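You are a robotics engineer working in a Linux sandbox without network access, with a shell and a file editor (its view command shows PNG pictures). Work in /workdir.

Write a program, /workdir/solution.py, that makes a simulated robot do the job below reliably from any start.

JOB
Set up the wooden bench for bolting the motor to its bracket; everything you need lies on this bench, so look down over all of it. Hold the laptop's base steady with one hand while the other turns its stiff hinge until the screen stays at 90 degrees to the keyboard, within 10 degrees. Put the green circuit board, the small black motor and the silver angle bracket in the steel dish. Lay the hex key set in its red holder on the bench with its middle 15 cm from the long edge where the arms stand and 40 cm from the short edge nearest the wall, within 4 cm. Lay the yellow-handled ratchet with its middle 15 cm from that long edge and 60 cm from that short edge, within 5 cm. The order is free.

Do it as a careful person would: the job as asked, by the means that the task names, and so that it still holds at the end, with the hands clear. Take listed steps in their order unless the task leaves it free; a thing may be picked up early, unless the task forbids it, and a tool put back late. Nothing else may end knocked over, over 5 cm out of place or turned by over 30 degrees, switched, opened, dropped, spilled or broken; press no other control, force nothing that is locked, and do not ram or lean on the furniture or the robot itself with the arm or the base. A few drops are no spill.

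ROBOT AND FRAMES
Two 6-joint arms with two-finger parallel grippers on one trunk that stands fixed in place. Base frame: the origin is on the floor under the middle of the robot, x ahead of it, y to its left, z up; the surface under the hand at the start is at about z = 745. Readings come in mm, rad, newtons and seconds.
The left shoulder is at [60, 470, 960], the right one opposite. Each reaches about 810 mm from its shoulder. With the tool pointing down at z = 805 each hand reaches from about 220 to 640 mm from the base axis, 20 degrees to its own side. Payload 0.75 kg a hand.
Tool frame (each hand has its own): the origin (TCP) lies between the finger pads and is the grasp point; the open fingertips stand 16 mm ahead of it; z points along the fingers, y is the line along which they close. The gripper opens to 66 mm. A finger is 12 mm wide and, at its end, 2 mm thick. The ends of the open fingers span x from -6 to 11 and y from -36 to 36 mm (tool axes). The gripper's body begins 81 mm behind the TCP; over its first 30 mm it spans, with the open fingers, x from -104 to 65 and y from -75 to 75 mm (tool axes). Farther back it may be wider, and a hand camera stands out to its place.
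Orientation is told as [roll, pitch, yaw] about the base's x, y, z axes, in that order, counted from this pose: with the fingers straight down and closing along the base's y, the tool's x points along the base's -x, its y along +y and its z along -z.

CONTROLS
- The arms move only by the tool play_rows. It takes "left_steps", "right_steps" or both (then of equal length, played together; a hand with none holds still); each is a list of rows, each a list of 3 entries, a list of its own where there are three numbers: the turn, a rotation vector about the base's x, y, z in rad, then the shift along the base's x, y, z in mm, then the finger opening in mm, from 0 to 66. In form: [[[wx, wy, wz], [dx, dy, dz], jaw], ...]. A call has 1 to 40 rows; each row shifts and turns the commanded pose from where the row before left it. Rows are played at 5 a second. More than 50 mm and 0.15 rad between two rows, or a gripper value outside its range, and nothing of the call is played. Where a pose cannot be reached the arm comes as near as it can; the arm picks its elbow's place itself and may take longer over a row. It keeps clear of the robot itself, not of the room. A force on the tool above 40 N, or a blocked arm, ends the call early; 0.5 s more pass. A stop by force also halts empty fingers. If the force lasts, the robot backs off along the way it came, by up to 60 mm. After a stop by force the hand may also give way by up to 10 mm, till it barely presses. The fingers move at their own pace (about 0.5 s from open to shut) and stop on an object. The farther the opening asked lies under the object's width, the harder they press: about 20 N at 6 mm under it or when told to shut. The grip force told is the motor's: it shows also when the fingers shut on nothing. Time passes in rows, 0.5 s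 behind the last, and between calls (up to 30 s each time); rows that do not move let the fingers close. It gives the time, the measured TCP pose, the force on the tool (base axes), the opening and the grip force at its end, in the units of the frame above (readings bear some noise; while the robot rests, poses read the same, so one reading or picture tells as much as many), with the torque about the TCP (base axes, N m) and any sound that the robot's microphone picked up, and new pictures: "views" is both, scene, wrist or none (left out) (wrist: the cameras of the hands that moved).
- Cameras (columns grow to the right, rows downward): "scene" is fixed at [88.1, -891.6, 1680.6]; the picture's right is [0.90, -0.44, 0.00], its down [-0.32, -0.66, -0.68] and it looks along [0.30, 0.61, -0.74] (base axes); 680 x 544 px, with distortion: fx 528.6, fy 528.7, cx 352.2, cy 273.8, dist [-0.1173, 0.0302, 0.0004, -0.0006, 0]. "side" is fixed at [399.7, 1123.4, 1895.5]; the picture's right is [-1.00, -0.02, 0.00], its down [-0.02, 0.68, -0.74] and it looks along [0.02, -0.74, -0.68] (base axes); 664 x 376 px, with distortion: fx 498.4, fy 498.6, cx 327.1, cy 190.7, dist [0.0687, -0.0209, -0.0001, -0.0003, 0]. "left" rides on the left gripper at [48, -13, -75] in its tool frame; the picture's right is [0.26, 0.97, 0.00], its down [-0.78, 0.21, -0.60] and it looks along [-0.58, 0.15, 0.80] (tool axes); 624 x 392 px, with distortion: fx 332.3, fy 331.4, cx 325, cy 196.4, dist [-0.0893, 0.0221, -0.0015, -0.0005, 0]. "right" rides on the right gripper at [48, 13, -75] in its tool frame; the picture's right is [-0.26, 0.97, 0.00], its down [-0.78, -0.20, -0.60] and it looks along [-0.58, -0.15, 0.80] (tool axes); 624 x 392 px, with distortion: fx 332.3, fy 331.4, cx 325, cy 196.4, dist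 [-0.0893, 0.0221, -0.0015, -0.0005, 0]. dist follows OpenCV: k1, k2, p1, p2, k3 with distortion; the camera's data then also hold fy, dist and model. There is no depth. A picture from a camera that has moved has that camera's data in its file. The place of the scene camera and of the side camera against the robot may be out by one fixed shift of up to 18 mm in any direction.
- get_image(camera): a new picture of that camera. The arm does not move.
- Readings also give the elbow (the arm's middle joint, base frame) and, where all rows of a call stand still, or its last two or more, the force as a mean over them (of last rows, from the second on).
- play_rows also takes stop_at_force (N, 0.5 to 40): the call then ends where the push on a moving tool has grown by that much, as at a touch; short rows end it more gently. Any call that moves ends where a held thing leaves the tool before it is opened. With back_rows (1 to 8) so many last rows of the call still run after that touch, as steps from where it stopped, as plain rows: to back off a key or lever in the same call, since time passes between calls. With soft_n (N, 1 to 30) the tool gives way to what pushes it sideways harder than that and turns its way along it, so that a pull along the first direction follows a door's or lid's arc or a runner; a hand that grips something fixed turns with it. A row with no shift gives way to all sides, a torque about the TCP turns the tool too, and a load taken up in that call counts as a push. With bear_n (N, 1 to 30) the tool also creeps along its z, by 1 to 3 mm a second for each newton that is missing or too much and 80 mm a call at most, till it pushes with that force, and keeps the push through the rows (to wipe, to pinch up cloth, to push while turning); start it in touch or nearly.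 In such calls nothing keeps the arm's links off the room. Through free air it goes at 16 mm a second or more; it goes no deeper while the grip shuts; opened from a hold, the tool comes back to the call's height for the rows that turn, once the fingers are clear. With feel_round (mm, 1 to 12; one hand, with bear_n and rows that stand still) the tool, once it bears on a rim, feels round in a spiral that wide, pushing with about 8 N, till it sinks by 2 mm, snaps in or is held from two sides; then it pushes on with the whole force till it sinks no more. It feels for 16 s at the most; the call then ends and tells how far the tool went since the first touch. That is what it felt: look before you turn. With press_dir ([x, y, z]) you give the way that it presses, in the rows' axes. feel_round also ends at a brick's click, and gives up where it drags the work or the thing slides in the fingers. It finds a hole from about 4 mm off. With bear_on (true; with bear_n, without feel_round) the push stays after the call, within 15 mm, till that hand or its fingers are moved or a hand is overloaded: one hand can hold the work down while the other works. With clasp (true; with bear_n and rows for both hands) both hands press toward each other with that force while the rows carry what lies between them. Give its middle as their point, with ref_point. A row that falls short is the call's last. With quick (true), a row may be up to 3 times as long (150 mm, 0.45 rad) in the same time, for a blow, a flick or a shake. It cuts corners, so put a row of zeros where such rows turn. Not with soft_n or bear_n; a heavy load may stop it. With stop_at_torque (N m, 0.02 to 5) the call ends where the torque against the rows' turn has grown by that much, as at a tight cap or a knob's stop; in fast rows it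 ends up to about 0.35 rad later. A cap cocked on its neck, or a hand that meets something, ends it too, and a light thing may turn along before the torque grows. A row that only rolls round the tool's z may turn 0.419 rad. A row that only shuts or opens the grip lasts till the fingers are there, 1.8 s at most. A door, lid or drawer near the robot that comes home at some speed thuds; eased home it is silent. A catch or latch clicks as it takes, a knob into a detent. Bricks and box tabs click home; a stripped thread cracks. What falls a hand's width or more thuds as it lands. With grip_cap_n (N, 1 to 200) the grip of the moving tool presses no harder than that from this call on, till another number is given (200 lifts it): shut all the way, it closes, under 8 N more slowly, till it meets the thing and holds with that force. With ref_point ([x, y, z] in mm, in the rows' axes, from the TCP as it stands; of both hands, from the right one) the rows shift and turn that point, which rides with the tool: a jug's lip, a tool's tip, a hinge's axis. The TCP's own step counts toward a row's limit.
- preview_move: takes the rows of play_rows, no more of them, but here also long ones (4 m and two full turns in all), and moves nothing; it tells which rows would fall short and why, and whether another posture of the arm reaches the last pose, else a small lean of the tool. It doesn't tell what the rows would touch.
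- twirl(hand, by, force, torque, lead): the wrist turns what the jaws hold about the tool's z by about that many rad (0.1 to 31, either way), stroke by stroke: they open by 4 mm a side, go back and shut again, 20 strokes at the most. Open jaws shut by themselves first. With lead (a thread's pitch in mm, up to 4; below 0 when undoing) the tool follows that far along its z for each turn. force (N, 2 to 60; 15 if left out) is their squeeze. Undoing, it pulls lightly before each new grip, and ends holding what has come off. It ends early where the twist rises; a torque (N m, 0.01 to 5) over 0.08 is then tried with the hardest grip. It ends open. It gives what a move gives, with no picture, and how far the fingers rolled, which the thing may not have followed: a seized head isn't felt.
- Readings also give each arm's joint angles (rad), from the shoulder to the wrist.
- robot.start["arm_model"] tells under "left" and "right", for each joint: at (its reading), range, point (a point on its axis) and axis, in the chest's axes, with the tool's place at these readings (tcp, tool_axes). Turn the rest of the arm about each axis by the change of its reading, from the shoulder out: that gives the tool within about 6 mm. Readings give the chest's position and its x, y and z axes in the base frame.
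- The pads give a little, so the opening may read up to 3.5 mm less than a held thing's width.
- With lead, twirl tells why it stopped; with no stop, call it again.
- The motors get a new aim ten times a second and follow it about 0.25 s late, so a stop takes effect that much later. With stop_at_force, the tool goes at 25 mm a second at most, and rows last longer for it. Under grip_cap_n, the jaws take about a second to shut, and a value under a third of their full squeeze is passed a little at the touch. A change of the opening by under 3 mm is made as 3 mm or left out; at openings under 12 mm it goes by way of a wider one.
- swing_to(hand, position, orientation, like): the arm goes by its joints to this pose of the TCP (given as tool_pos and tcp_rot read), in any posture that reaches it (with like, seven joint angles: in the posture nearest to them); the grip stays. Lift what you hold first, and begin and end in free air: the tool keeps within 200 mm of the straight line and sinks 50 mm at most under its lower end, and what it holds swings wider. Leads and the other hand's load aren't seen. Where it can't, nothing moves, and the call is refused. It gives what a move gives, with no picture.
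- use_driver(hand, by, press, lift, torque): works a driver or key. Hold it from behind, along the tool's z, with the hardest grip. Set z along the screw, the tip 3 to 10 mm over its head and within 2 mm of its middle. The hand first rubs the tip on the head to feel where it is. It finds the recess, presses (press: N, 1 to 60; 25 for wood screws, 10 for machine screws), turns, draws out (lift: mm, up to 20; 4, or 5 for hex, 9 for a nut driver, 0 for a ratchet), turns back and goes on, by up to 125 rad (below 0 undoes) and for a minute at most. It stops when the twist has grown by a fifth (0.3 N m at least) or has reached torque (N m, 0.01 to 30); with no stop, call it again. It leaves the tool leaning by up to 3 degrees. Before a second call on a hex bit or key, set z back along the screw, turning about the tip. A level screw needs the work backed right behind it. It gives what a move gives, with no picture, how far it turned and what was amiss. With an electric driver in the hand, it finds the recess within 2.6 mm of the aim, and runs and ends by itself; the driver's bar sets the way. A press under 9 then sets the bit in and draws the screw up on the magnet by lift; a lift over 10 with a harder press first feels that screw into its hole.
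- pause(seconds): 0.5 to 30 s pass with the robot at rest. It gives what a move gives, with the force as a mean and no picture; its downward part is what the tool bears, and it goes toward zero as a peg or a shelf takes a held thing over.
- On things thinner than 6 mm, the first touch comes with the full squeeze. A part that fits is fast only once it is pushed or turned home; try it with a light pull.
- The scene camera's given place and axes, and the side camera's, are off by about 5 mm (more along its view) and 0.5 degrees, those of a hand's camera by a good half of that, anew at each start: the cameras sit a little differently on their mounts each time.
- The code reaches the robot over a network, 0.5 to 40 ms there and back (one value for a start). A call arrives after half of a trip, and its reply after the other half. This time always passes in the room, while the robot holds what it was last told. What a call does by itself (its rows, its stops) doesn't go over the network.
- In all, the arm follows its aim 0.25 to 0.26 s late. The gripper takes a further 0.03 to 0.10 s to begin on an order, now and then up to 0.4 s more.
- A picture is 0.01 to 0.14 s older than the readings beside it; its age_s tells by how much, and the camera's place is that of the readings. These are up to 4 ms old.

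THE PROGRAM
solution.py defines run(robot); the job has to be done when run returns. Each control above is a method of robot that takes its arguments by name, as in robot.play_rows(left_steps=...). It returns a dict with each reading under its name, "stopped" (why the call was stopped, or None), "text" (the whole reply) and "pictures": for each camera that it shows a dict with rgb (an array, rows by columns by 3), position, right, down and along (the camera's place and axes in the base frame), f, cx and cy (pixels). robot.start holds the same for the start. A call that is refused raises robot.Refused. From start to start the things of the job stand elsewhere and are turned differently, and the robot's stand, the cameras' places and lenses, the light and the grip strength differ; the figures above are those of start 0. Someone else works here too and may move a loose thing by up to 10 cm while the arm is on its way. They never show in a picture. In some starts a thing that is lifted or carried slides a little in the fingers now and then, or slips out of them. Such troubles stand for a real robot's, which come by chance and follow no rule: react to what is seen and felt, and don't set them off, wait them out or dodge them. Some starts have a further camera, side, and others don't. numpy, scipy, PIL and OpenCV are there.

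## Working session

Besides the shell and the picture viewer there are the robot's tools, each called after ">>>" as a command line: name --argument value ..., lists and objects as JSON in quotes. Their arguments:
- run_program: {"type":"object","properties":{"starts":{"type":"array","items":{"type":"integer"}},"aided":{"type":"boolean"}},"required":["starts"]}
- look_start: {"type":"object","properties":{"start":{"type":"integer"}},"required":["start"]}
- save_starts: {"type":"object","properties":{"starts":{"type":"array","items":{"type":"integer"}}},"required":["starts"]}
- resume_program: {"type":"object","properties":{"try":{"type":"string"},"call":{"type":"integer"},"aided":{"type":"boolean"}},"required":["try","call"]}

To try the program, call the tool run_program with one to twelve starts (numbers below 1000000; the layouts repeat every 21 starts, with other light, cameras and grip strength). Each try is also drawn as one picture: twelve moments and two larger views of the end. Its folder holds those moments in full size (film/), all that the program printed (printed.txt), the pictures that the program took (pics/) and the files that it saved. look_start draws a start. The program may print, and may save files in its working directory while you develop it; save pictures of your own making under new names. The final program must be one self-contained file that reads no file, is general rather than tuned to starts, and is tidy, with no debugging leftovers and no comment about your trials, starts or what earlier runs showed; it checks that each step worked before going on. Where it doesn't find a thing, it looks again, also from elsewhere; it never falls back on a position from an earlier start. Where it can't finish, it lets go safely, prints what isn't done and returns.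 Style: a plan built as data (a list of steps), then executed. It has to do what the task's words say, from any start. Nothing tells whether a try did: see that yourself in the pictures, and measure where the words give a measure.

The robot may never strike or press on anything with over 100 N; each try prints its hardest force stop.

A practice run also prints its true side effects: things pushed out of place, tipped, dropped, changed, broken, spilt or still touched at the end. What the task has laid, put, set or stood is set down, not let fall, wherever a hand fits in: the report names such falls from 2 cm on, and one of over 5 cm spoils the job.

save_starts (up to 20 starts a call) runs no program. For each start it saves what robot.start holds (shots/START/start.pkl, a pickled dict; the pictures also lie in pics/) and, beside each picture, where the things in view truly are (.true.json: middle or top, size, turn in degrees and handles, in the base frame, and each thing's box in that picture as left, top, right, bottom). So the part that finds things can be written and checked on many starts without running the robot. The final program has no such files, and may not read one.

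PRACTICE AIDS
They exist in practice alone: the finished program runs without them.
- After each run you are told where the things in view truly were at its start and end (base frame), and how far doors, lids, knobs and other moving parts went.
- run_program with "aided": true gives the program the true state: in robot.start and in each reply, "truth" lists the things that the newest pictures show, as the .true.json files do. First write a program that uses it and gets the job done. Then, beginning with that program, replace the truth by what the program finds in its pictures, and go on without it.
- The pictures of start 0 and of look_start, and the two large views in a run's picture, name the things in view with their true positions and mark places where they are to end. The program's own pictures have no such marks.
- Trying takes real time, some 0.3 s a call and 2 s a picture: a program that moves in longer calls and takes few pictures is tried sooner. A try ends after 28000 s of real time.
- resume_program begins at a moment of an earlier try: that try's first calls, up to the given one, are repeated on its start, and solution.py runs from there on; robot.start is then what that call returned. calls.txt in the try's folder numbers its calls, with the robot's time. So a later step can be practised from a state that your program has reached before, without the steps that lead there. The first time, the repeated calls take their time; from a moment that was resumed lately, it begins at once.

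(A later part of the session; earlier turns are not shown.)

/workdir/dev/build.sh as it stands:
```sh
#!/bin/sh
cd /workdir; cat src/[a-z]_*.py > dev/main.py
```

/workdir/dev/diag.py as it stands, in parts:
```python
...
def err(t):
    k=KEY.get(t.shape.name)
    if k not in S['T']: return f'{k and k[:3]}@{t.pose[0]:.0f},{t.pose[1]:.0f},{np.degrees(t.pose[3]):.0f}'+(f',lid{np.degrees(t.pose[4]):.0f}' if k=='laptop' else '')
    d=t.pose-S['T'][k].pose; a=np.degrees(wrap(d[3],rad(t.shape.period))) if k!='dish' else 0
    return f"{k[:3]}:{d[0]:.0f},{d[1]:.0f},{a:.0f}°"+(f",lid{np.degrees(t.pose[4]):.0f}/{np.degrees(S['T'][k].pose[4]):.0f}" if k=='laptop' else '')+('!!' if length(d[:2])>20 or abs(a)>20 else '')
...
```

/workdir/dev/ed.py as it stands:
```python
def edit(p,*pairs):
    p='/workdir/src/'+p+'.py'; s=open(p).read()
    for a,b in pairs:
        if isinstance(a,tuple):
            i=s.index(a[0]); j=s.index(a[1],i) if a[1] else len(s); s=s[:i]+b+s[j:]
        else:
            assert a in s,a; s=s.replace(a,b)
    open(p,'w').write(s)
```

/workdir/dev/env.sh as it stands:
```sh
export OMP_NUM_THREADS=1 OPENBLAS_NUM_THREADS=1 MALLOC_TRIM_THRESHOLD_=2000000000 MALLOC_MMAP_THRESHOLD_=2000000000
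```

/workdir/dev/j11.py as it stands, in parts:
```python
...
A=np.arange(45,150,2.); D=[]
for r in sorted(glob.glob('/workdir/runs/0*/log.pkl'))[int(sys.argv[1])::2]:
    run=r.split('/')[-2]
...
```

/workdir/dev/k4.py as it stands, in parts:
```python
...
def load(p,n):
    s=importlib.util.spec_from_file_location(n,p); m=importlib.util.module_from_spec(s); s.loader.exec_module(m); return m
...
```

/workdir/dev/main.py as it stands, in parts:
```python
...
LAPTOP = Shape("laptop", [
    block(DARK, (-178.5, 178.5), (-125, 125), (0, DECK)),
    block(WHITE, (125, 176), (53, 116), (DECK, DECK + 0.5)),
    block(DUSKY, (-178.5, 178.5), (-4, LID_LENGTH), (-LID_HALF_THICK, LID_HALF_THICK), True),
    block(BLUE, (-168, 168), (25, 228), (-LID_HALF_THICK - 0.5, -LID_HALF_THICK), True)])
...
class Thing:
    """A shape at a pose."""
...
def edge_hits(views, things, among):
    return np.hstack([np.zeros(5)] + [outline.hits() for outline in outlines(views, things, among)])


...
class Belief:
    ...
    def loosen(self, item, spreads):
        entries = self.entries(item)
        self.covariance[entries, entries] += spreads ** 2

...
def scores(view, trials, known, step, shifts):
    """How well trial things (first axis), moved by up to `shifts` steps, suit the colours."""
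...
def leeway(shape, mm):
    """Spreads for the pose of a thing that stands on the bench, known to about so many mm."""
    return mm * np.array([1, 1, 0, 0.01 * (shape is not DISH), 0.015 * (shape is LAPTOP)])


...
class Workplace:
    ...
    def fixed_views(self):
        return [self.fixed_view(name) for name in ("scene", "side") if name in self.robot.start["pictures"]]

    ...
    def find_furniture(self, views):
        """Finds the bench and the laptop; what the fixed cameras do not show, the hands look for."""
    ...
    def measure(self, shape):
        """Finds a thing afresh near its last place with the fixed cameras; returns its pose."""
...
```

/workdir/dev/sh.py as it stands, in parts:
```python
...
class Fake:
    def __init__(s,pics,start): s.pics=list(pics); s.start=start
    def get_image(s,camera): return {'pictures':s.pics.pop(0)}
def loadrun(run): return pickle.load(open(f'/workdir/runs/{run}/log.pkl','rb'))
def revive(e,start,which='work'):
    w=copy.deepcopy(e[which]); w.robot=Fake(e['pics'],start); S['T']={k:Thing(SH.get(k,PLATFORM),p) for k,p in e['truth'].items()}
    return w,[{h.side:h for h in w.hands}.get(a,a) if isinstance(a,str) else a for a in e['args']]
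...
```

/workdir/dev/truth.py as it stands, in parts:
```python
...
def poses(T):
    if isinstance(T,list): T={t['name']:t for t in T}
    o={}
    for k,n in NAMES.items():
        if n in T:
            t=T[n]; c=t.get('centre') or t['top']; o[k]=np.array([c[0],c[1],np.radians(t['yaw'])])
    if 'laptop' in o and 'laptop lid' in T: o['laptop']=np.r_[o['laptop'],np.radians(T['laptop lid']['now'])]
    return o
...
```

```bash
cd /workdir/dev && . ./env.sh && sleep 20; cat a.txt; python - <<'E'
import pickle,numpy as np
D=pickle.load(open('j11_0.pkl','rb'))+pickle.load(open('j11_1.pkl','rb')); A=np.arange(45,150,2.)
print(len(D),[(d['run'][-8:],d['n'],round(d['est']),round(d['true'])) for d in D if abs(d['est']-d['true'])>4])
for sl,name in((slice(0,2),'all'),(slice(0,1),'scene')):
  for w in (0,0.0015,0.003,0.006,0.012,1):
    for base in (0.3,0.4,0.5):
        e=np.array([A[(d['col'][sl].sum(0)+w*(d['hit'][sl]-base*d['cnt'][sl]).sum(0)).argmax()]-d['true'] for d in D])
        print(name,w,base,'>5:',(abs(e)>5).sum(),'>10:',(abs(e)>10).sum(),end=' | ')
    print()
E
```

```text
87
171 [('_start27', 665, 112, 0), ('_start38', 70, 139, 135), ('_start78', 21, 92, 87), ('_start93', 130, 96, 90), ('start101', 62, 140, 135), ('start269', 59, 145, 130), ('start269', 89, 141, 135)]
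all 0 0.3 >5: 8 >10: 6 | all 0 0.4 >5: 8 >10: 6 | all 0 0.5 >5: 8 >10: 6 | 
all 0.0015 0.3 >5: 1 >10: 1 | all 0.0015 0.4 >5: 1 >10: 1 | all 0.0015 0.5 >5: 1 >10: 1 | 
all 0.003 0.3 >5: 1 >10: 1 | all 0.003 0.4 >5: 1 >10: 1 | all 0.003 0.5 >5: 1 >10: 1 | 
all 0.006 0.3 >5: 3 >10: 1 | all 0.006 0.4 >5: 3 >10: 1 | all 0.006 0.5 >5: 3 >10: 1 | 
all 0.012 0.3 >5: 3 >10: 1 | all 0.012 0.4 >5: 3 >10: 1 | all 0.012 0.5 >5: 3 >10: 1 | 
all 1 0.3 >5: 4 >10: 1 | all 1 0.4 >5: 4 >10: 1 | all 1 0.5 >5: 4 >10: 1 | 
scene 0 0.3 >5: 7 >10: 7 | scene 0 0.4 >5: 7 >10: 7 | scene 0 0.5 >5: 7 >10: 7 | 
scene 0.0015 0.3 >5: 1 >10: 1 | scene 0.0015 0.4 >5: 1 >10: 1 | scene 0.0015 0.5 >5: 1 >10: 1 | 
scene 0.003 0.3 >5: 2 >10: 1 | scene 0.003 0.4 >5: 2 >10: 1 | scene 0.003 0.5 >5: 2 >10: 1 | 
scene 0.006 0.3 >5: 2 >10: 1 | scene 0.006 0.4 >5: 2 >10: 1 | scene 0.006 0.5 >5: 2 >10: 1 | 
scene 0.012 0.3 >5: 2 >10: 1 | scene 0.012 0.4 >5: 2 >10: 1 | scene 0.012 0.5 >5: 2 >10: 1 | 
scene 1 0.3 >5: 4 >10: 3 | scene 1 0.4 >5: 3 >10: 2 | scene 1 0.5 >5: 3 >10: 2 | 
```

```bash
cd /workdir/dev && . ./env.sh && python - <<'E'
import pickle,numpy as np
D=pickle.load(open('j11_0.pkl','rb'))+pickle.load(open('j11_1.pkl','rb')); A=np.arange(45,150,2.)
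D=[d for d in D if d['true']>0]
for sl,name in((slice(0,2),'all'),(slice(0,1),'scene')):
  for w in (0.0015,0.002,0.003,0.004):
    M=[]
    for d in D:
        m=d['col'][sl].sum(0)+w*(d['hit'][sl]-.4*d['cnt'][sl]).sum(0); o=abs(A-d['true'])
        M.append((m[o<=4].max()-m[o>8].max(),d['run'][-3:],d['n'],round(d['true'])))
    M.sort(); print(name,w,[(round(float(a),3),*b) for a,*b in M[:7]],'median',round(np.median([m[0] for m in M]),3))
d=[d for d in D if d['run'].endswith('269') and d['n']==59][0]
np.set_printoptions(precision=3,suppress=True,linewidth=200)
print(A[38:]); print(d['col'][:,38:]); print((d['hit']-.4*d['cnt'])[:,38:]*.0015)
E
```

```text
all 0.0015 [(0.04, '239', 18, 93), (0.056, '233', 18, 93), (0.075, 't17', 71, 135), (0.089, '269', 59, 130), (0.09, 't17', 59, 135), (0.097, '238', 18, 90), (0.098, 't10', 21, 92)] median 0.301
all 0.002 [(0.05, '239', 18, 93), (0.072, '233', 18, 93), (0.082, 't17', 71, 135), (0.088, 't17', 59, 135), (0.116, '237', 18, 93), (0.117, 't10', 21, 92), (0.121, '238', 18, 90)] median 0.358
all 0.003 [(0.07, '239', 18, 93), (0.083, 't17', 59, 135), (0.096, 't17', 71, 135), (0.104, '233', 18, 93), (0.142, '237', 18, 93), (0.154, 't10', 21, 92), (0.171, '238', 18, 90)] median 0.476
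all 0.004 [(0.078, 't17', 59, 135), (0.09, '239', 18, 93), (0.109, 't17', 71, 135), (0.136, '233', 18, 93), (0.169, '237', 18, 93), (0.191, 't10', 21, 92), (0.215, '231', 18, 97)] median 0.569
scene 0.0015 [(0.023, 't17', 59, 135), (0.037, 't10', 21, 92), (0.04, '239', 18, 93), (0.041, 't18', 21, 90), (0.042, 't27', 27, 91), (0.042, 't27', 21, 91), (0.049, 't79', 684, 88)] median 0.163
scene 0.002 [(0.03, 't17', 59, 135), (0.043, 't10', 21, 92), (0.05, '239', 18, 93), (0.052, 't27', 21, 91), (0.054, 't18', 21, 90), (0.054, 't27', 27, 91), (0.056, 't79', 684, 88)] median 0.197
scene 0.003 [(0.043, 't17', 59, 135), (0.055, 't10', 21, 92), (0.07, 't79', 684, 88), (0.07, '239', 18, 93), (0.073, 't27', 21, 91), (0.078, 't18', 21, 90), (0.078, 't27', 27, 91)] median 0.252
scene 0.004 [(0.057, 't17', 59, 135), (0.067, 't10', 21, 92), (0.084, 't79', 684, 88), (0.09, '239', 18, 93), (0.093, 't59', 69, 135), (0.093, 't27', 21, 91), (0.102, 't18', 21, 90)] median 0.31
[121. 123. 125. 127. 129. 131. 133. 135. 137. 139. 141. 143. 145. 147. 149.]
[[0.81  0.825 0.84  0.854 0.862 0.86  0.855 0.851 0.848 0.846 0.843 0.842 0.839 0.837 0.836]
 [0.155 0.161 0.177 0.201 0.228 0.245 0.263 0.282 0.299 0.311 0.321 0.329 0.336 0.342 0.348]]
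[[ 0.073  0.091  0.069  0.088  0.116  0.06   0.061  0.074  0.05   0.03   0.028  0.03   0.028  0.026  0.022]
 [ 0.01   0.022  0.033  0.043  0.083  0.053 -0.026 -0.01  -0.013 -0.014 -0.012 -0.005 -0.011 -0.007 -0.006]]
```

```bash
cd /workdir/dev && . ./env.sh && python - <<'E'
from sh import *
L,C,st=loadrun('026_start269')
e=[e for e in L if e['n']==59 and e['call']=='measure'][-1]
w,_=revive(e,st,'work')
lk=main.likeliest
def likeliest(views,shape,poses,known):
    trials=[Thing(shape,p) for p in poses]
    c=sum(scores(view, trials, known, 6, np.zeros(2, int))[:, 0, 0] for view in views)
    ed=np.array([0.0015 * (edge_hits(views, [trial], known + [trial]) - 0.4).sum() for trial in trials])
    b=0.03 * (np.abs(poses - poses[0]) < leeway(shape, 5) + 1e-6).sum(1)
    for i in [0,*range(len(poses)-8,len(poses))]: print(poses[i]*[1,1,1,57.3,57.3],round(c[i],3),round(ed[i],3),b[i])
    t=lk(views,shape,poses,known); print('->',t.pose*[1,1,1,57.3,57.3]); return t
main.likeliest=likeliest
print(w.measure(LAPTOP)*[1,1,1,57.3,57.3])
E
```

```text
[637.6 302.2  -0.  230.7 144.9] 1.182 -0.028 0.15
[637.6 302.2  -0.  230.7 120. ] 0.973 0.035 0.12
[637.6 302.2  -0.  230.7 123. ] 1.004 0.106 0.12
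[637.6 302.2  -0.  230.7 126. ] 1.053 0.058 0.12
[637.6 302.2  -0.  230.7 129. ] 1.1 0.091 0.12
[637.6 302.2  -0.  230.7 132. ] 1.119 0.039 0.12
[637.6 302.2  -0.  230.7 135. ] 1.142 -0.007 0.12
[637.6 302.2  -0.  230.7 138. ] 1.162 -0.029 0.12
[640.9 300.4  -0.  230.9 146.5] 1.196 0.02 0.15
-> [640.9 300.4  -0.  230.9 146.5]
[638.7 301.8  -0.  230.7 144.6]
```

```bash
cd /workdir/dev && . ./env.sh && python - <<'E'
from ed import edit
edit('c_view',
("LAPTOP.name: (11, range(0, 360, 10), [60, 95, 130])","LAPTOP.name: (11, range(0, 360, 10), [55, 90, 120])"),
("0.0015 * (edge_hits","0.003 * (edge_hits"))
edit('g_world',
("np.arange(45, 140, 3)","np.arange(45, 136, 3)"),
('''            self.belief.loosen(thing, leeway(shape, 3) * [1, 1, 0, 0.2, 0.3])
''','''            self.belief.loosen(thing, leeway(shape, 3) * [1, 1, 0, 0.2, 0.3])
        self.measure(LAPTOP)
'''))
E
cd .. && sh dev/build.sh && cd dev && cat > j12.py <<'E'
from sh import *
import glob
class Again:
    def __init__(s,pics,start): s.p={k:v for d in pics for k,v in d.items()}; s.start=start
    def get_image(s,camera): return {'pictures':{camera:s.p[camera]}}
for r in sorted(glob.glob('/workdir/runs/0*/log.pkl'))[int(sys.argv[1])::2]:
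    run=r.split('/')[-2]; L,C,st=loadrun(run); e=L[0]; out=run
    for only in (0,1):
        st2=dict(st,pictures={k:v for k,v in st['pictures'].items() if not(only and k=='side')})
        w,_=revive(e,st2); w.robot=Again(e['pics'],st2)
        for k,v in dict(home=None,lost={},blanks=[]).items(): w.__dict__.setdefault(k,v)
        try: w.find_furniture(w.fixed_views()); out+=' '+err(w[LAPTOP])
        except Exception as x: out+=' ERR '+repr(x)[:60]
    print(out,flush=True)
E
(timeout 570 python j12.py 0 > a.txt 2>&1 &) ; timeout 570 python j12.py 1 > b.txt 2>&1; sleep 8; sort a.txt b.txt
```

```text
016_start1 lap:1,9,0°,lid131/130 lap:3,6,0°,lid131/130
016_start2 lap:-3,8,1°,lid130/130 lap:-3,5,1°,lid130/130
017_start0 lap:-3,1,1°,lid130/130 lap:-9,0,0°,lid129/130
017_start10 lap:2,1,-0°,lid127/130 lap:4,2,-0°,lid131/130
017_start11 lap:-1,1,-0°,lid129/130 lap:-1,2,-0°,lid129/130
017_start12 lap:-0,-4,-0°,lid131/130 lap:2,-1,-0°,lid131/130
017_start6 lap:-1,6,0°,lid129/130 lap:-0,2,1°,lid133/130
017_start7 lap:-3,1,0°,lid129/130 lap:-4,1,0°,lid129/130
017_start8 lap:-0,10,-0°,lid130/130 lap:-1,5,-0°,lid130/130
017_start9 lap:0,0,1°,lid130/130 lap:-0,2,1°,lid130/130
018_start13 lap:3,1,0°,lid130/130 lap:0,2,1°,lid130/130
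018_start14 lap:3,2,0°,lid130/130 lap:1,2,0°,lid130/130
018_start18 lap:-1,5,0°,lid129/130 lap:-2,2,0°,lid129/130
018_start19 lap:-2,1,0°,lid130/130 lap:1,0,0°,lid131/130
018_start20 lap:-2,4,-0°,lid131/130 lap:1,3,0°,lid129/130
018_start25 lap:-2,-3,0°,lid130/130 lap:-0,-3,-0°,lid130/130
018_start47 lap:-3,1,1°,lid131/130 lap:1,1,1°,lid131/130
```

```bash
cd /workdir && ls && ls src dev && wc -l src/*.py dev/main.py solution.py && cat dev/build.sh dev/env.sh
```

```text
dev
pics
runs
shots
solution.py
src
src_v1
start0
dev:
__pycache__
a.txt
a1.py
a2.py
b.txt
b1.py
b2.py
b3.py
b4.py
b5.py
b6.py
b7.py
build.sh
cams4.pkl
cl.py
colours.pkl
d0.txt
d1.txt
diag.py
dry.py
dry_a.txt
dry_b.txt
ed.py
env.sh
exp1.py
exp2.py
exp3.py
f1.py
f2.py
f3.py
f4.py
f5.py
faults_014_start4.pkl
faults_015_start1.pkl
faults_015_start2.pkl
faults_015_start3.pkl
faults_015_start5.pkl
fits.pkl
fits0.pkl
fits1.pkl
fixedcams.pkl
g1.py
g2.py
g3.py
g4.py
held.py
j1.py
j10.py
j11.py
j11_0.pkl
j11_1.pkl
j12.py
j2.py
j3.py
j3_0.pkl
j3_0.txt
j3_1.pkl
j3_1.txt
j4.py
j5.py
j6.py
j6_0.txt
j6_1.txt
j7.py
j8.py
j9.py
k1.py
k2.py
k3.py
k4.py
kin.py
l1.py
l2.py
l3.py
l4.py
l5.py
l6.py
lids
m.png
m1.py
m2.png
m2.py
m3.py
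m4.py
m5.py
main.py
mont.py
o0.pkl
o1.pkl
o1.txt
o2.txt
p1.py
p2.py
r1.py
r2.py
rapid.py
sh.py
slim.py
solution_023.py
solution_024.py
stub.py
surveys
sv.py
syn.py
syn_a.txt
syn_b.txt
t1.py
t2.py
t3.py
t4.py
t5.py
t6.py
t7.py
t8.py
t9.py
top.py
tr.py
truth.py
truthlist.py
util.py
v1.py
v10.py
v10r.py
v11.py
v12.py
v12r.py
v13.py
v2.py
v20.py
v21.py
v3.py
v4.py
v5.py
v6.py
v7.py
v8.py
v9.py

src:
a_base.py
b_shapes.py
c_view.py
d_arm.py
e_lid.py
f_moves.py
g_world.py
h_skills.py
i_plan.py
   122 src/a_base.py
   157 src/b_shapes.py
   406 src/c_view.py
   317 src/d_arm.py
   124 src/e_lid.py
   122 src/f_moves.py
   270 src/g_world.py
   314 src/h_skills.py
    41 src/i_plan.py
  1873 dev/main.py
  1872 solution.py
  5618 total
#!/bin/sh
cd /workdir; cat src/[a-z]_*.py > dev/main.py
export OMP_NUM_THREADS=1 OPENBLAS_NUM_THREADS=1 MALLOC_TRIM_THRESHOLD_=2000000000 MALLOC_MMAP_THRESHOLD_=2000000000
```

```bash
cd /workdir && cat src/a_base.py src/b_shapes.py src/c_view.py
```

```text
"""Sets up the bench: laptop screen upright, parts in the dish, tools at their places.

Lengths are in mm and angles in rad, in the robot's base frame. Things are found by
fitting simple shapes to the pictures; every move is checked against those shapes.
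"""
from collections import namedtuple
from contextlib import suppress
from functools import cache, cached_property, partial
from itertools import permutations, product
from operator import itemgetter

import cv2
import numpy as np
from scipy.linalg import block_diag
from scipy.sparse.csgraph import dijkstra
from scipy.spatial import ConvexHull
from scipy.spatial.transform import Rotation

BENCH_Z = 745.0
UP = np.array([0.0, 0.0, 1.0])
TOOL_DOWN = np.diag([-1.0, 1.0, -1.0])
rad = np.radians


class Trouble(Exception):
    """A step did not work; it may be tried again."""


class Stuck(Trouble):
    """A step cannot be done as things lie; other steps may clear the way."""


class Stopped(Trouble):
    """A move was ended early."""


class Slipped(Trouble):
    """A held thing has left the fingers."""


# ------------------------------------------------------------------ geometry

def turn(vector):
    """Rotation matrices of rotation vectors, in any array shape."""
    vector = np.asarray(vector, float)
    return Rotation.from_rotvec(vector.reshape(-1, 3)).as_matrix().reshape(vector.shape + (3,))


def about(axis, angle):
    """Rotation matrices about the x (0), y (1) or z (2) axis."""
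    angle = np.asarray(angle, float)
    i, j = (axis + 1) % 3, (axis + 2) % 3
    out = np.zeros(angle.shape + (3, 3))
    out[..., axis, axis] = 1
    out[..., i, i] = out[..., j, j] = np.cos(angle)
    out[..., j, i] = np.sin(angle)
    out[..., i, j] = -out[..., j, i]
    return out


def inverse(rot):
    return np.swapaxes(rot, -1, -2)


def rotate(rot, vector):
    return (rot @ np.asarray(vector, float)[..., None])[..., 0]


def turn_between(rot_from, rot_to):
    return Rotation.from_matrix(rot_to @ inverse(rot_from)).as_rotvec()


def length(vector):
    return np.linalg.norm(vector, axis=-1)


def heading(vector):
    return np.arctan2(vector[..., 1], vector[..., 0])


def wrap(angle, period=2 * np.pi):
    return (angle + period / 2) % period - period / 2


def grid(*axes):
    """All combinations of the values, one combination to a row."""
    return np.array(list(product(*axes)), float).reshape(-1, len(axes))


def best_first(merit, count):
    order = np.argsort(-merit)[:count]
    return order[np.isfinite(merit[order])]


def leaning(lean, toward, spin):
    """Tool axes that point down, lean toward a heading and are spun about the fingers."""
    return about(2, toward) @ about(1, -np.asarray(lean)) @ about(2, spin) @ TOOL_DOWN


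# An obstacle: a box whose faces are moved out, and whose edges are rounded, by `pad`.
Solid = namedtuple("Solid", "middle axes half pad")


def solid(low, high, origin=np.zeros(3), axes=np.eye(3), pad=0.0):
    low, high = np.array(low, float), np.array(high, float)
    return Solid(origin + axes @ (low + high) / 2, axes, (high - low) / 2, pad)


def distance(points, solids, far=120.0):
    """Distance of each point from the nearest solid, below zero inside one and at most `far`."""
    flat = np.ascontiguousarray(points.reshape(-1, 3).T, np.float32)
    nearest = np.full(flat.shape[1], far, np.float32)
    for middle, axes, half, pad in solids:
        near = np.arange(flat.shape[1])
        for k, extent in sorted(enumerate(np.abs(axes) @ half + pad + far), reverse=True):
            near = near[np.abs(flat[k, near] - middle[k]) < extent]
        out = np.abs(axes.T @ (flat[:, near] - middle[:, None])) - half[:, None]
        gap = np.minimum(out.max(0), 0) + np.sqrt((out.clip(0) ** 2).sum(0)) - pad
        nearest[near] = np.minimum(nearest[near], gap)
    return nearest.reshape(points.shape[:-1])


# ------------------------------------------------------------------ the shapes of things

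WOOD, DARK, DUSKY, METAL, MIRROR, GLOSSY, GREEN, RED, YELLOW, BLUE, WHITE, MIXED, BARE, FLOOR = range(14)
LAPTOP_HALF, DECK, LAPTOP_BALANCE = np.array([178.5, 125.0]), 19.0, -35.0
HINGE = np.array([0.0, -119.0, 23.0])
LID_LENGTH, LID_HALF_THICK = 240.0, 3.5
BENCH_HALF = np.array([325.0, 525.0])
HEAT_SINK_TOP, BRACKET_BALANCE = 17.6, np.array([0.0, 6.7, 0.0])
DISH_FLOOR, DISH_RIM = (51.0, 4.0), (70.5, 42.5)        # radius and height
LIFT, YAW, LID = 2, 3, 4                                # a thing's pose is (x, y, lift, yaw, lid angle)


class Part:
    """A convex piece of a thing and the colour that it shows."""

    def __init__(self, colour, corners, on_lid=False):
        self.colour, self.corners, self.on_lid = colour, corners, on_lid
        hull = ConvexHull(corners)
        self.planes = np.unique(hull.equations.round(4), axis=0)
        pairs = [(np.delete(hull.simplices[face], k), (face, other))
                 for face, others in enumerate(hull.neighbors) for k, other in enumerate(others)
                 if face < other and hull.equations[face, :3] @ hull.equations[other, :3] < 0.9999]
        self.edges = corners[np.array([ends for ends, _ in pairs])]
        self.edge_planes = hull.equations[np.array([faces for _, faces in pairs])]

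    def edge_points(self, spacing, chosen=slice(None)):
        """Points spread along the edges, and each one's direction."""
        start, end = np.moveaxis(self.edges[chosen], 1, 0)
        counts = (length(end - start) / spacing).astype(int) + 1
        edge = np.repeat(np.arange(len(counts)), counts)
        share = (np.arange(len(edge)) - (np.cumsum(counts) - counts)[edge] + 0.5) / counts[edge]
        along = (end - start)[edge]
        return start[edge] + share[:, None] * along, along / length(along)[:, None]

    def edges_seen(self, eye):
        """Which edges are outlines or sharp creases for an eye at this place."""
        facing = self.edge_planes[..., :3] @ eye + self.edge_planes[..., 3] > 0
        sharp = (self.edge_planes[:, 0, :3] * self.edge_planes[:, 1, :3]).sum(1) < 0.6
        return facing.any(1) & (sharp | ~facing.all(1))

    def met(self, points, eye, grown):
        """At what share of the way from the eye to each point the part is met, if at all."""
        normals = np.float32(self.planes[:, :3])
        outside = np.float32(normals @ eye + self.planes[:, 3] - grown)[:, None]
        closing = normals @ np.float32(eye - points).T + np.float32(1e-6)
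        share = outside / closing
        enters = np.where(closing > 0, share, 0).max(0)
        return np.where(enters < np.where(closing < 0, share, 9).min(0), enters, np.inf)


def block(colour, xs, ys, zs, on_lid=False):
    return Part(colour, grid(xs, ys, zs), on_lid)


def rod(colour, middle, *sections, axis=2, sides=12):
    """A round piece along an axis, from its sections (radius, place along the axis)."""
    rings = [about(2, np.arange(sides) * 2 * np.pi / sides) @ [radius, 0, place]
             for radius, place in sections]
    return Part(colour, np.roll(np.vstack(rings), axis + 1, 1) + middle)


# Where a thing is taken: the point between the pads, the heading of the closing line, the width
# there, and the height of the fingertips over the thing's foot.
Grip = namedtuple("Grip", "point closing width tips")
# A shape looks the same again after a turn by `period` degrees.
Shape = namedtuple("Shape", "name parts grips period", defaults=([], 360))

BENCH = Shape("bench", [block(WOOD, (-325, 325), (-525, 525), (-30, 0))])
PLATFORM = Shape("platform", [block(DARK, (-241.3, 176.5), (-603.3, 603.3), (28, 91))])
LAPTOP = Shape("laptop", [
    block(DARK, (-178.5, 178.5), (-125, 125), (0, DECK)),
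    block(WHITE, (125, 176), (53, 116), (DECK, DECK + 0.5)),
    block(DUSKY, (-178.5, 178.5), (-4, LID_LENGTH), (-LID_HALF_THICK, LID_HALF_THICK), True),
    block(BLUE, (-168, 168), (25, 228), (-LID_HALF_THICK - 0.5, -LID_HALF_THICK), True)])
DISH = Shape("dish", [rod(METAL, 0, (50, 0), DISH_RIM, sides=36)], period=10)
BOARD = Shape("circuit board", [
    block(GREEN, (-35, 35), (-25, 25), (0, 1.6)),
    block(DARK, (-18, 12), (-15, 15), (1.6, HEAT_SINK_TOP)),
    block(GREEN, (21, 31), (-22, 22), (1.6, 12)),
    rod(MIXED, (-27, 12, 0), (4, 1.6), (4, 13), sides=8)], [Grip((-2, 0, 12), 90, 30, 8)])
MOTOR = Shape("motor", [
    block(DARK, (-17.5, 17.5), (-17.5, 17.5), (0, 36.6)),
    block(GLOSSY, (-17.5, 17.5), (-17.5, 17.5), (36.6, 37)),
    rod(MIXED, 0, (2.5, 37), (2.5, 58), sides=6)],
    [Grip((0, 0, 24), 0, 35, 12), Grip((0, 0, 24), 90, 35, 12)], 90)
BRACKET = Shape("angle bracket", [
    block(METAL, (-25, 25), (-20, 17.5), (0, 3)),
    block(MIRROR, (-25, 25), (17.5, 20), (0, 30))], [Grip((0, 18.7, 23), 90, 2.5, 14)])
HEX_KEYS = Shape("hex key set", [
    block(RED, (-52, 52), (12, 18), (0, 27)),
    block(RED, (-52, 52), (-18, -12), (0, 27)),
    block(MIXED, (-44, 44), (-12, 12), (4, 24))], [Grip((0, 0, 16), 90, 36, 6)], 180)
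RATCHET = Shape("ratchet", [
    rod(YELLOW, (0, 0, 13), (8, -99), (12.5, -92), (13, -80), axis=0),
    rod(GLOSSY, (0, 0, 13), (13, -80), (13.5, -50), (11, -19), axis=0),
    rod(YELLOW, (0, 0, 13), (11, -19), (11.5, -4), (9, 5), axis=0),
    rod(MIXED, (0, 0, 13), (7, 5), (7, 67), axis=0),
    rod(MIXED, (82, 0, 0), (16.5, 2), (16.5, 20))], [Grip((-8, 0, 13), 90, 26, 4)])


def frame(pose):
    """Origin and axes of a thing that stands at this pose, or at each of these poses."""
    return pose[..., :3] + BENCH_Z * UP, about(2, pose[..., YAW])


def on_dish(pose):
    return pose[..., LIFT] > 1


def lid_frame(laptop, angle):
    """Origin and axes of the lid: x along the hinge, y up the lid, z out of its back."""
    origin, axes = frame(laptop)
    return origin + axes @ HINGE, axes @ about(0, angle)


class Thing:
    """A shape at a pose."""

    def __init__(self, shape, pose=(0, 0, 0, 0, 0)):
        self.shape, self.pose = shape, np.array(pose, float)

    def frame_of(self, part, pose=None):
        pose = self.pose if pose is None else pose
        return lid_frame(pose, pose[LID]) if part.on_lid else frame(pose)

    def points(self, spacing):
        """Points along all edges, in the thing's own axes."""
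        return np.vstack([part.edge_points(spacing)[0] for part in self.shape.parts])

    def gap_to(self, solids):
        points = [origin + part.edge_points(15)[0] @ axes.T
                  for part in self.shape.parts for origin, axes in [self.frame_of(part)]]
        return distance(np.vstack(points), solids).min()

    def slid(self, shift):
        return Thing(self.shape, self.pose + np.r_[shift, 0, 0])

    def met(self, points, eye, grown=0.0):
        """Shares of the way from the eye to the points (columns) at which each part is met."""
        frames = [self.frame_of(part) for part in self.shape.parts]
        return np.array([part.met((points - origin) @ axes, (eye - origin) @ axes, grown)
                         for part, (origin, axes) in zip(self.shape.parts, frames)])

    def solids(self):
        if self.shape is DISH:
            return self.dish_solids()
        pad = 5 if self.shape is PLATFORM else 0
        return [solid(part.corners.min(0), part.corners.max(0), *self.frame_of(part), pad)
                for part in self.shape.parts]

    def dish_solids(self):
        origin, _ = frame(self.pose)
        wall = np.subtract(DISH_RIM, DISH_FLOOR)
        return [solid((0, -15, -2), (length(wall), 15, 0), origin + axes @ np.insert(DISH_FLOOR, 1, 0),
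                      axes @ about(1, -heading(wall))) for axes in about(2, np.arange(16) * np.pi / 8)]


# ------------------------------------------------------------------ fitting shapes to pictures

PLAIN_WOOD = np.array([5.05, 0.19, -0.4])       # the bench's lightness and hues in white light
MODEL_ERROR = 1.2                               # mm by which the shapes differ from the things
BALL = np.array([way / length(way) for way in grid(*[(-1, 0, 1)] * 3) if way.any()])
# The outline of an open finger's end as the hand's camera sees it: corners, and the way inward.
FINGER_OUTLINE = np.array([(13.5, 60.5, -22, -1, 0, 0), (8.7, 33, 16, -1, 1, 0),
                           (-1.8, 33, 16, 0, 1, 0), (-14.7, 36.2, -22, 0, 1, 0)])
MOUNT_SHIFTS = grid(np.linspace(-7, 7, 25), np.linspace(-7, 7, 25), np.linspace(-11, 11, 21))
GLARE = 5.4                                     # from this lightness on, its hues are washed out


def ramp(value, low, high):
    return ((value - low) / (high - low)).clip(0, 1)


def blur(image, sigma):
    return cv2.GaussianBlur(np.float32(image), (0, 0), sigma)


def above_mean(image, weights, sigma):
    """How far each pixel lies above the weighted mean of its surroundings."""
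    sums, total = (cv2.blur(cv2.blur(np.float32(one), (5 * sigma // 2,) * 2), (5 * sigma // 2,) * 2)
                   for one in (image * weights, weights))
    return image - sums / (total + 1e-3)


class Error:
    """How far a camera or an arm lies from where it is told to be."""

    def __init__(self, size):
        self.pose = np.zeros(size)


class View:
    """A picture and its camera, which is fixed in the room or rides on a hand."""

    def __init__(self, picture, mount, hand=None):
        self.picture, self.mount, self.fault = picture, mount, hand and hand.fault
        eye = np.array(picture["position"], float)
        origin, axes = hand.read_pose if hand else (eye, np.eye(3))
        self.eye = (eye - origin) @ axes
        self.axes = axes.T @ np.array([picture["right"], picture["down"], picture["along"]], float).T
        self.carrier = partial(hand.true_pose, hand.joints) if hand else lambda: (origin, axes)
        self.blind = np.zeros(picture["rgb"].shape[:2], np.uint8)     # where the robot shows

    def camera(self):
        origin, axes = self.carrier()
        return origin + axes @ (self.eye + self.mount.pose[3:]), axes @ turn(self.mount.pose[:3]) @ self.axes

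    def project(self, points):
        """Pixels of points; those behind or far beside the camera land outside the picture."""
        eye, axes = self.camera()
        local = (points - eye) @ axes
        flat = local[..., :2] / np.maximum(local[..., 2:], 0.3 * length(local)[..., None])
        x, y = flat[..., 0], flat[..., 1]
        square = np.minimum(x * x + y * y, 1.6)
        k1, k2, p1, p2, k3 = self.picture["dist"]
        gain = 1 + square * (k1 + square * (k2 + square * k3))
        right = x * gain + 2 * p1 * x * y + p2 * (square + 2 * x * x)
        down = y * gain + 2 * p2 * x * y + p1 * (square + 2 * y * y)
        return np.stack([self.picture["cx"] + self.picture["f"] * right,
                         self.picture["cy"] + self.picture["fy"] * down], -1)

    @staticmethod
    def sample(image, pixels, outside=0):
        pixels = np.float32(pixels).reshape(len(pixels), -1, 2)
        return cv2.remap(image, pixels, None, cv2.INTER_LINEAR, borderValue=(outside,) * 4)

    def shows(self, pixels):
        return self.sample(self.blind, pixels, 1).reshape(pixels.shape[:-1]) == 0

    def cover(self, middles, radii, joined=False):
< truncated lines 353-397 >
...7 * metal, 1.1 * dimmed - 0.5),
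                GREEN: green + foreign - 1, RED: red + foreign - 1,
                YELLOW: np.maximum(yellow + foreign - 1, -0.3),
                BLUE: np.maximum(ramp(bluer, 0.5, 0.7) + foreign - 1, 0.5 * dusky),
                WHITE: 2 * ramp(light, -0.3, 0.1) * np.maximum(grey, glare) - 1}


class Outline:
    """The edges of one thing that one view should show, and where the picture has them."""

    def __init__(self, view, thing, things):
        self.view, self.thing = view, thing
        eye, _ = view.camera()
        pieces = []
        for part in thing.shape.parts:
            origin, axes = thing.frame_of(part)
            spacing = max(5 * length(eye - origin) / view.picture["f"], np.ptp(part.corners) / 45)
            points, along = part.edge_points(spacing, part.edges_seen((eye - origin) @ axes))
            pieces.append(np.c_[points, along, np.full(len(points), part.on_lid)])
        self.marks = np.vstack(pieces)
        self.marks = self.marks[view.shows(view.project(self.world()))] if len(self.marks) else self.marks
        points = self.world()
        free = np.all([other.met(points, eye, -0.3).min(0) > 1 for other in things], 0)
        self.marks = self.marks[free]
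        self.pixels = view.project(points[free])
        self.blur = MODEL_ERROR * view.picture["f"] / length(points[free] - eye)
        self.weights = 1 / (1 + self.blur ** 2) / max(1, free.sum() / 12)     # neighbouring marks err alike
        along = view.project(self.world(0.5)) - self.pixels
        self.across = along[:, ::-1] * [1, -1] / (length(along)[:, None] + 1e-9)

    def world(self, ahead=0.0):
        local, pose = self.marks[:, :3] + ahead * self.marks[:, 3:6], self.thing.pose
        (origin, axes), (hinge, lid) = frame(pose), lid_frame(pose, pose[LID])
        return np.where(self.marks[:, 6:] > 0, hinge + local @ lid.T, origin + local @ axes.T)

    def slopes(self, items):
        """How the marks' pixels move with each entry (first axis) of these items' poses."""
        slopes = []
        for item in items:
            pose = item.pose
            for item.pose in pose + 1e-4 * np.eye(len(pose)):
                bears = item in (self.thing, self.view.mount, self.view.fault)
                slopes.append(self.view.project(self.world()) if bears else self.pixels)
            item.pose = pose
        return 1e4 * (np.array(slopes) - self.pixels)

    def match(self, reach):
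        """How far across each mark the strongest near edge lies, and how clear that edge is."""
        steps = np.arange(-reach - 1, reach + 1.1, 0.5)
        pixels = self.pixels[:, None] + steps[:, None] * self.across[:, None]
        tones, shown = self.view.sample(self.view.tones, pixels), self.view.shows(pixels)
        rise = length(tones[:, 4:] - tones[:, :-4]) * (shown[:, 4:] & shown[:, :-4])
        peak = rise[:, 1:-1] * (rise[:, 1:-1] >= np.maximum(rise[:, 2:], rise[:, :-2]))
        best = (np.sqrt(peak) * np.exp(-0.7 * (steps[3:-3] / reach) ** 2)).argmax(1)
        rows = np.arange(len(best))
        before, top, after = (rise[rows, best + k] for k in range(3))
        between = (0.25 * (before - after) / np.minimum(before - 2 * top + after, -1e-3)).clip(-0.25, 0.25)
        return steps[best + 3] + between, ((peak[rows, best] - 0.5) / 1.5).clip(0, 1)

    def hits(self):
        """For each mark, how surely the picture has an edge just there."""
        misses, trust = self.match(3)
        return trust * (np.abs(misses) < 1.5)


def outlines(views, things, among):
    every = [Outline(view, thing, among) for view in views for thing in things]
    return [outline for outline in every if len(outline.marks)]


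def edge_hits(views, things, among):
    return np.hstack([np.zeros(5)] + [outline.hits() for outline in outlines(views, things, among)])


def sharpness(views, things, among):
    """The share of these things' edges that the pictures bear out."""
    return edge_hits(views, things, among).mean()


class Belief:
    """The settled poses of things, cameras and arms, and the covariance of their errors."""

    def __init__(self, spreads):
        self.means, self.covariance = {}, np.zeros((0, 0))
        for item, spread in spreads.items():
            self.admit(item, np.diag(spread ** 2))

    def entries(self, item):
        return np.array([one is item for one in self.means for _ in one.pose], bool)

    def admit(self, item, covariance):
        self.drop(item)
        self.means[item] = item.pose.copy()
        self.covariance = block_diag(self.covariance, covariance)

    def drop(self, item):
        keep = ~self.entries(item)
        self.covariance = self.covariance[keep][:, keep]
        self.means.pop(item, None)

    def loosen(self, item, spreads):
        entries = self.entries(item)
        self.covariance[entries, entries] += spreads ** 2

    @property
    def root(self):
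        return np.linalg.cholesky(self.covariance + 1e-10 * np.eye(len(self.covariance)))

    @property
    def offsets(self):
        """How far the poses are just now from the settled ones."""
        return np.hstack([item.pose - mean for item, mean in self.means.items()])

    def move_to(self, offsets):
        for item, mean in self.means.items():
            item.pose = mean + offsets[self.entries(item)]

    def revert(self):
        self.move_to(0 * self.offsets)

    def align(self, views, things, among):
        """Tries the three ways in which the poses are least sure, and goes where most edges meet."""
        seen = outlines(views, things, among)
        if sum(len(outline.marks) for outline in seen) < 10:
            return
        slopes = [np.tensordot(self.root.T, outline.slopes(self.means), 1) for outline in seen]
        across = np.hstack([(slope * outline.across).sum(2) for slope, outline in zip(slopes, seen)])
        ways, sizes, _ = np.linalg.svd(across / np.sqrt(across.shape[1]), full_matrices=False)
        shares = grid(*[np.linspace(-2.6, 2.6, 2 * min(int(size / 1.6) + 1, 13) + 1) for size in sizes[:3]])
        shares = shares[length(shares) < 3]
        strength = np.full(len(shares), 1e-3)
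        for slope, outline in zip(slopes, seen):
            view, soft = outline.view, blur(outline.view.tones, 1.5)
            pixels = np.float32(outline.pixels + np.tensordot(shares, np.tensordot(ways[:, :3].T, slope, 1), 1))
            one, other = (pixels + np.float32(side * outline.across) for side in (2.5, -2.5))
            rise = length(view.sample(soft, one) - view.sample(soft, other))
            strength += (rise.clip(max=4) * (view.shows(one) & view.shows(other))).sum(1)
        best = shares[(strength * (1 - 0.015 * length(shares) ** 2)).argmax()]
        self.move_to(self.offsets + self.root @ ways[:, :3] @ best)

    def fit(self, views, things, among, reaches, least=0.0):
        """Fits the poses to the edges; keeps them, and says so, if this share of the edges is met."""
        root = self.root
        information = unit = np.eye(len(root))
        for reach in reaches:
            seen = outlines(views, things, among)
            if not seen:
                break
            misses, trust = np.hstack([outline.match(np.hypot(reach, outline.blur.mean())) for outline in seen])
            stray = np.hypot(reach / 4, np.hstack([outline.blur for outline in seen]) / 2)
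            slopes = np.hstack([(outline.slopes(self.means) * outline.across).sum(2) for outline in seen])
            slopes = slopes.T @ root
            weights = trust = trust * np.hstack([outline.weights for outline in seen])
            gone = np.linalg.solve(root, self.offsets)
            for _ in range(5):
                information = slopes.T * weights @ slopes + unit
                step = np.linalg.solve(information, slopes.T * weights @ misses - gone)
                weights = trust / (1 + ((misses - slopes @ step) / stray) ** 2)
            self.move_to(root @ (gone + step))
        if least and sharpness(views, things, among) < least:
            self.revert()
            return False
        self.means = {item: item.pose.copy() for item in self.means}
        self.covariance = root @ np.linalg.solve(information, root.T)
        return True


def finger_contrast(view):
    """For each of the MOUNT_SHIFTS, how clearly the open fingers stand out where they should."""
    origin, axes = view.carrier()
    marks = np.vstack([np.linspace(a, b, 10) for a, b in zip(FINGER_OUTLINE, FINGER_OUTLINE[1:])])
    marks = np.vstack([marks, marks * [1, -1, 1, 1, -1, 1]])
    moved = marks[:, :3] - (MOUNT_SHIFTS - view.mount.pose[3:])[:, None]
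    sides = (view.project(origin + (moved + depth * marks[:, 3:]) @ axes.T) for depth in (0.5, -0.5))
    inside, outside = (view.sample(view.tones.mean(2), pixels) for pixels in sides)
    return (outside - inside).clip(0, 3).mean(1)


def plan_points(low, counts, step):
    x, y = np.meshgrid(*(low[k] + step * np.arange(counts[k]) for k in (0, 1)), indexing="ij")
    return np.dstack([x, y, np.full(x.shape, BENCH_Z)])


def scores(view, trials, known, step, shifts):
    """How well trial things (first axis), moved by up to `shifts` steps, suit the colours."""
    eye, _ = view.camera()
    shape, middle = trials[0].shape, trials[0].pose[:2]
    corners = np.vstack([origin + part.corners @ axes.T for trial in trials for part in shape.parts
                         for origin, axes in [trial.frame_of(part)]])
    flat = (eye + (corners - eye) * (eye[2] - BENCH_Z) / (eye[2] - corners[:, 2:]).clip(60))[:, :2]
    flat = flat.clip(middle - 650, middle + 650)
    low = flat.min(0) - 5 * step
    counts = (np.ptp(flat, axis=0) / step).astype(int) + 11
    points = plan_points(low, counts, step).reshape(-1, 3)
    window = plan_points(low - shifts * step, counts + 2 * shifts, step)
    pixels = view.project(window)
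    shown = view.shows(pixels)
    for other in known:
        covered = np.isfinite(other.met(window[shown], eye, 2.5).min(0))
        shown[shown] = (covered | (shape is LAPTOP)) if other.shape is BENCH else ~covered
    around = FLOOR if shape is BENCH else BARE
    colours = np.array([part.colour for part in shape.parts])
    maps = {colour: view.sample(view.evidence[colour], pixels) * shown for colour in {*colours, around}}
    fits, areas = [], []
    for trial in trials:
        met = trial.met(points, eye)
        body = np.isfinite(met.min(0)).reshape(counts)
        painted = np.where(body, colours[met.argmin(0)].reshape(counts), -1)
        painted[(cv2.dilate(np.uint8(body), np.ones((7, 7))) > 0) & ~body] = around
        areas.append(body.sum() + 1)
        fits.append(sum(cv2.matchTemplate(image, np.float32(painted == colour), cv2.TM_CCORR)
                        for colour, image in maps.items()))
    return np.array(fits) / np.mean(areas)


def search(views, shape, poses, known, step, reach, count=1):
    """The things (with their fit) that suit the colours best, within reach of these poses."""
    trials = [Thing(shape, pose) for pose in poses]
    shifts = (np.broadcast_to(reach, 2) / step).astype(int)
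    fits, found = sum(scores(view, trials, known, step, shifts) for view in views), []
    for _ in range(count):
        k, i, j = np.unravel_index(fits.argmax(), fits.shape)
        found.append((fits[k, i, j], Thing(shape, poses[k] + np.r_[step * ([i, j] - shifts), 0, 0, 0])))
        apart = int(40 / step)
        fits[:, max(i - apart, 0):i + apart, max(j - apart, 0):j + apart] = -9
    return found


def varied(pose, yaws, lids=(0,)):
    return pose + grid([0], [0], [0], rad(yaws), rad(lids))


def leeway(shape, mm):
    """Spreads for the pose of a thing that stands on the bench, known to about so many mm."""
    return mm * np.array([1, 1, 0, 0.01 * (shape is not DISH), 0.015 * (shape is LAPTOP)])


# The size of a cell, and the turns and lid angles that a first search tries.
SEARCHES = {BENCH.name: (12, range(-60, 61, 4), [0]),
            LAPTOP.name: (11, range(0, 360, 10), [55, 90, 120]),
            DISH.name: (5, [0], [0]),
            RATCHET.name: (4, range(0, 360, 10), [0])}


def locate(views, shape, middle, reach, known):
    """The best matches (fit, thing), in their order, for a shape within reach of (x, y, lift)."""
    step, yaws, lids = SEARCHES.get(shape.name, (3.5, range(0, shape.period, 15), [0]))
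    rough = search(views, shape, varied(np.r_[middle, 0, 0], yaws, lids), known, step, reach, 4)
    turns = np.linspace(-0.8, 0.8, 7) * np.ptp(yaws[:2]) if len(yaws) > 1 else [0]
    tilts = np.arange(-15, 16, 7.5) if shape is LAPTOP else [0]
    return sorted((search(views, shape, varied(thing.pose, turns, tilts), known, 0.55 * step, 5 * step)[0]
                   for fit, thing in rough if fit >= min(rough[0][0], 0.5 * rough[0][0])),
                  key=itemgetter(0), reverse=True)


def likeliest(views, shape, poses, known):
    """The thing at the pose that suits colours and edges best; in doubt, one near the first."""
    trials, step = [Thing(shape, pose) for pose in poses], 6 if shape is LAPTOP else 3
    merit = sum(scores(view, trials, known, step, np.zeros(2, int))[:, 0, 0] for view in views)
    merit += [0.003 * (edge_hits(views, [trial], known + [trial]) - 0.4).sum() for trial in trials]
    return trials[(merit + 0.03 * (np.abs(poses - poses[0]) < leeway(shape, 5) + 1e-6).sum(1)).argmax()]


def credit(views, fit, thing, known):
    """A match's merit by colours and edges together; it cannot lie where something else does."""
    clash = thing.gap_to([one for other in known if other.shape is not BENCH for one in other.solids()]) < 1
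    return fit + sum(0.7 * sharpness([view], [thing], known + [thing]) - 0.3 * clash for view in views)


def recognise(view, expected, reach, known):
    """The best match (merit, thing) in a close picture; in doubt, one where the thing was expected."""
    shape, (eye, _) = expected.shape, view.camera()
    matches = locate([view], shape, expected.pose[:3], reach, known)[:1]
    flips = range(0, shape.period, 90 if shape is BRACKET else 180)[1:]
    turns = [0] if shape is DISH else range(-18, 19, 6)
    for pose in [*varied(matches[0][1].pose, flips), expected.pose]:
        matches += search([view], shape, varied(pose, turns), known, 2, 20)
    matches += search([view], shape, [expected.pose], known, 2, 0)
    merits = []
    for fit, thing in matches:
        floating = Belief({thing: leeway(shape, 8) + 5 * np.eye(5)[LIFT]})
        floating.fit([view], [thing], known + [thing], (9, 6, 4, 3))
        edges = sharpness([view], [thing], known + [thing])
        merit = min(fit + 0.7 * edges, (fit + 0.7 * edges) * ramp(edges, 0.15, 0.3))
        ray = frame(thing.pose)[0] - eye
        thing.pose[:3] += ray * (expected.pose[LIFT] - thing.pose[LIFT]) / ray[2]
        thing.pose[LIFT] = expected.pose[LIFT]
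        merits.append((merit + 0.3 * ramp(-length(thing.pose[:2] - expected.pose[:2]), -60, -5), thing))
    return max(merits, key=itemgetter(0))
```

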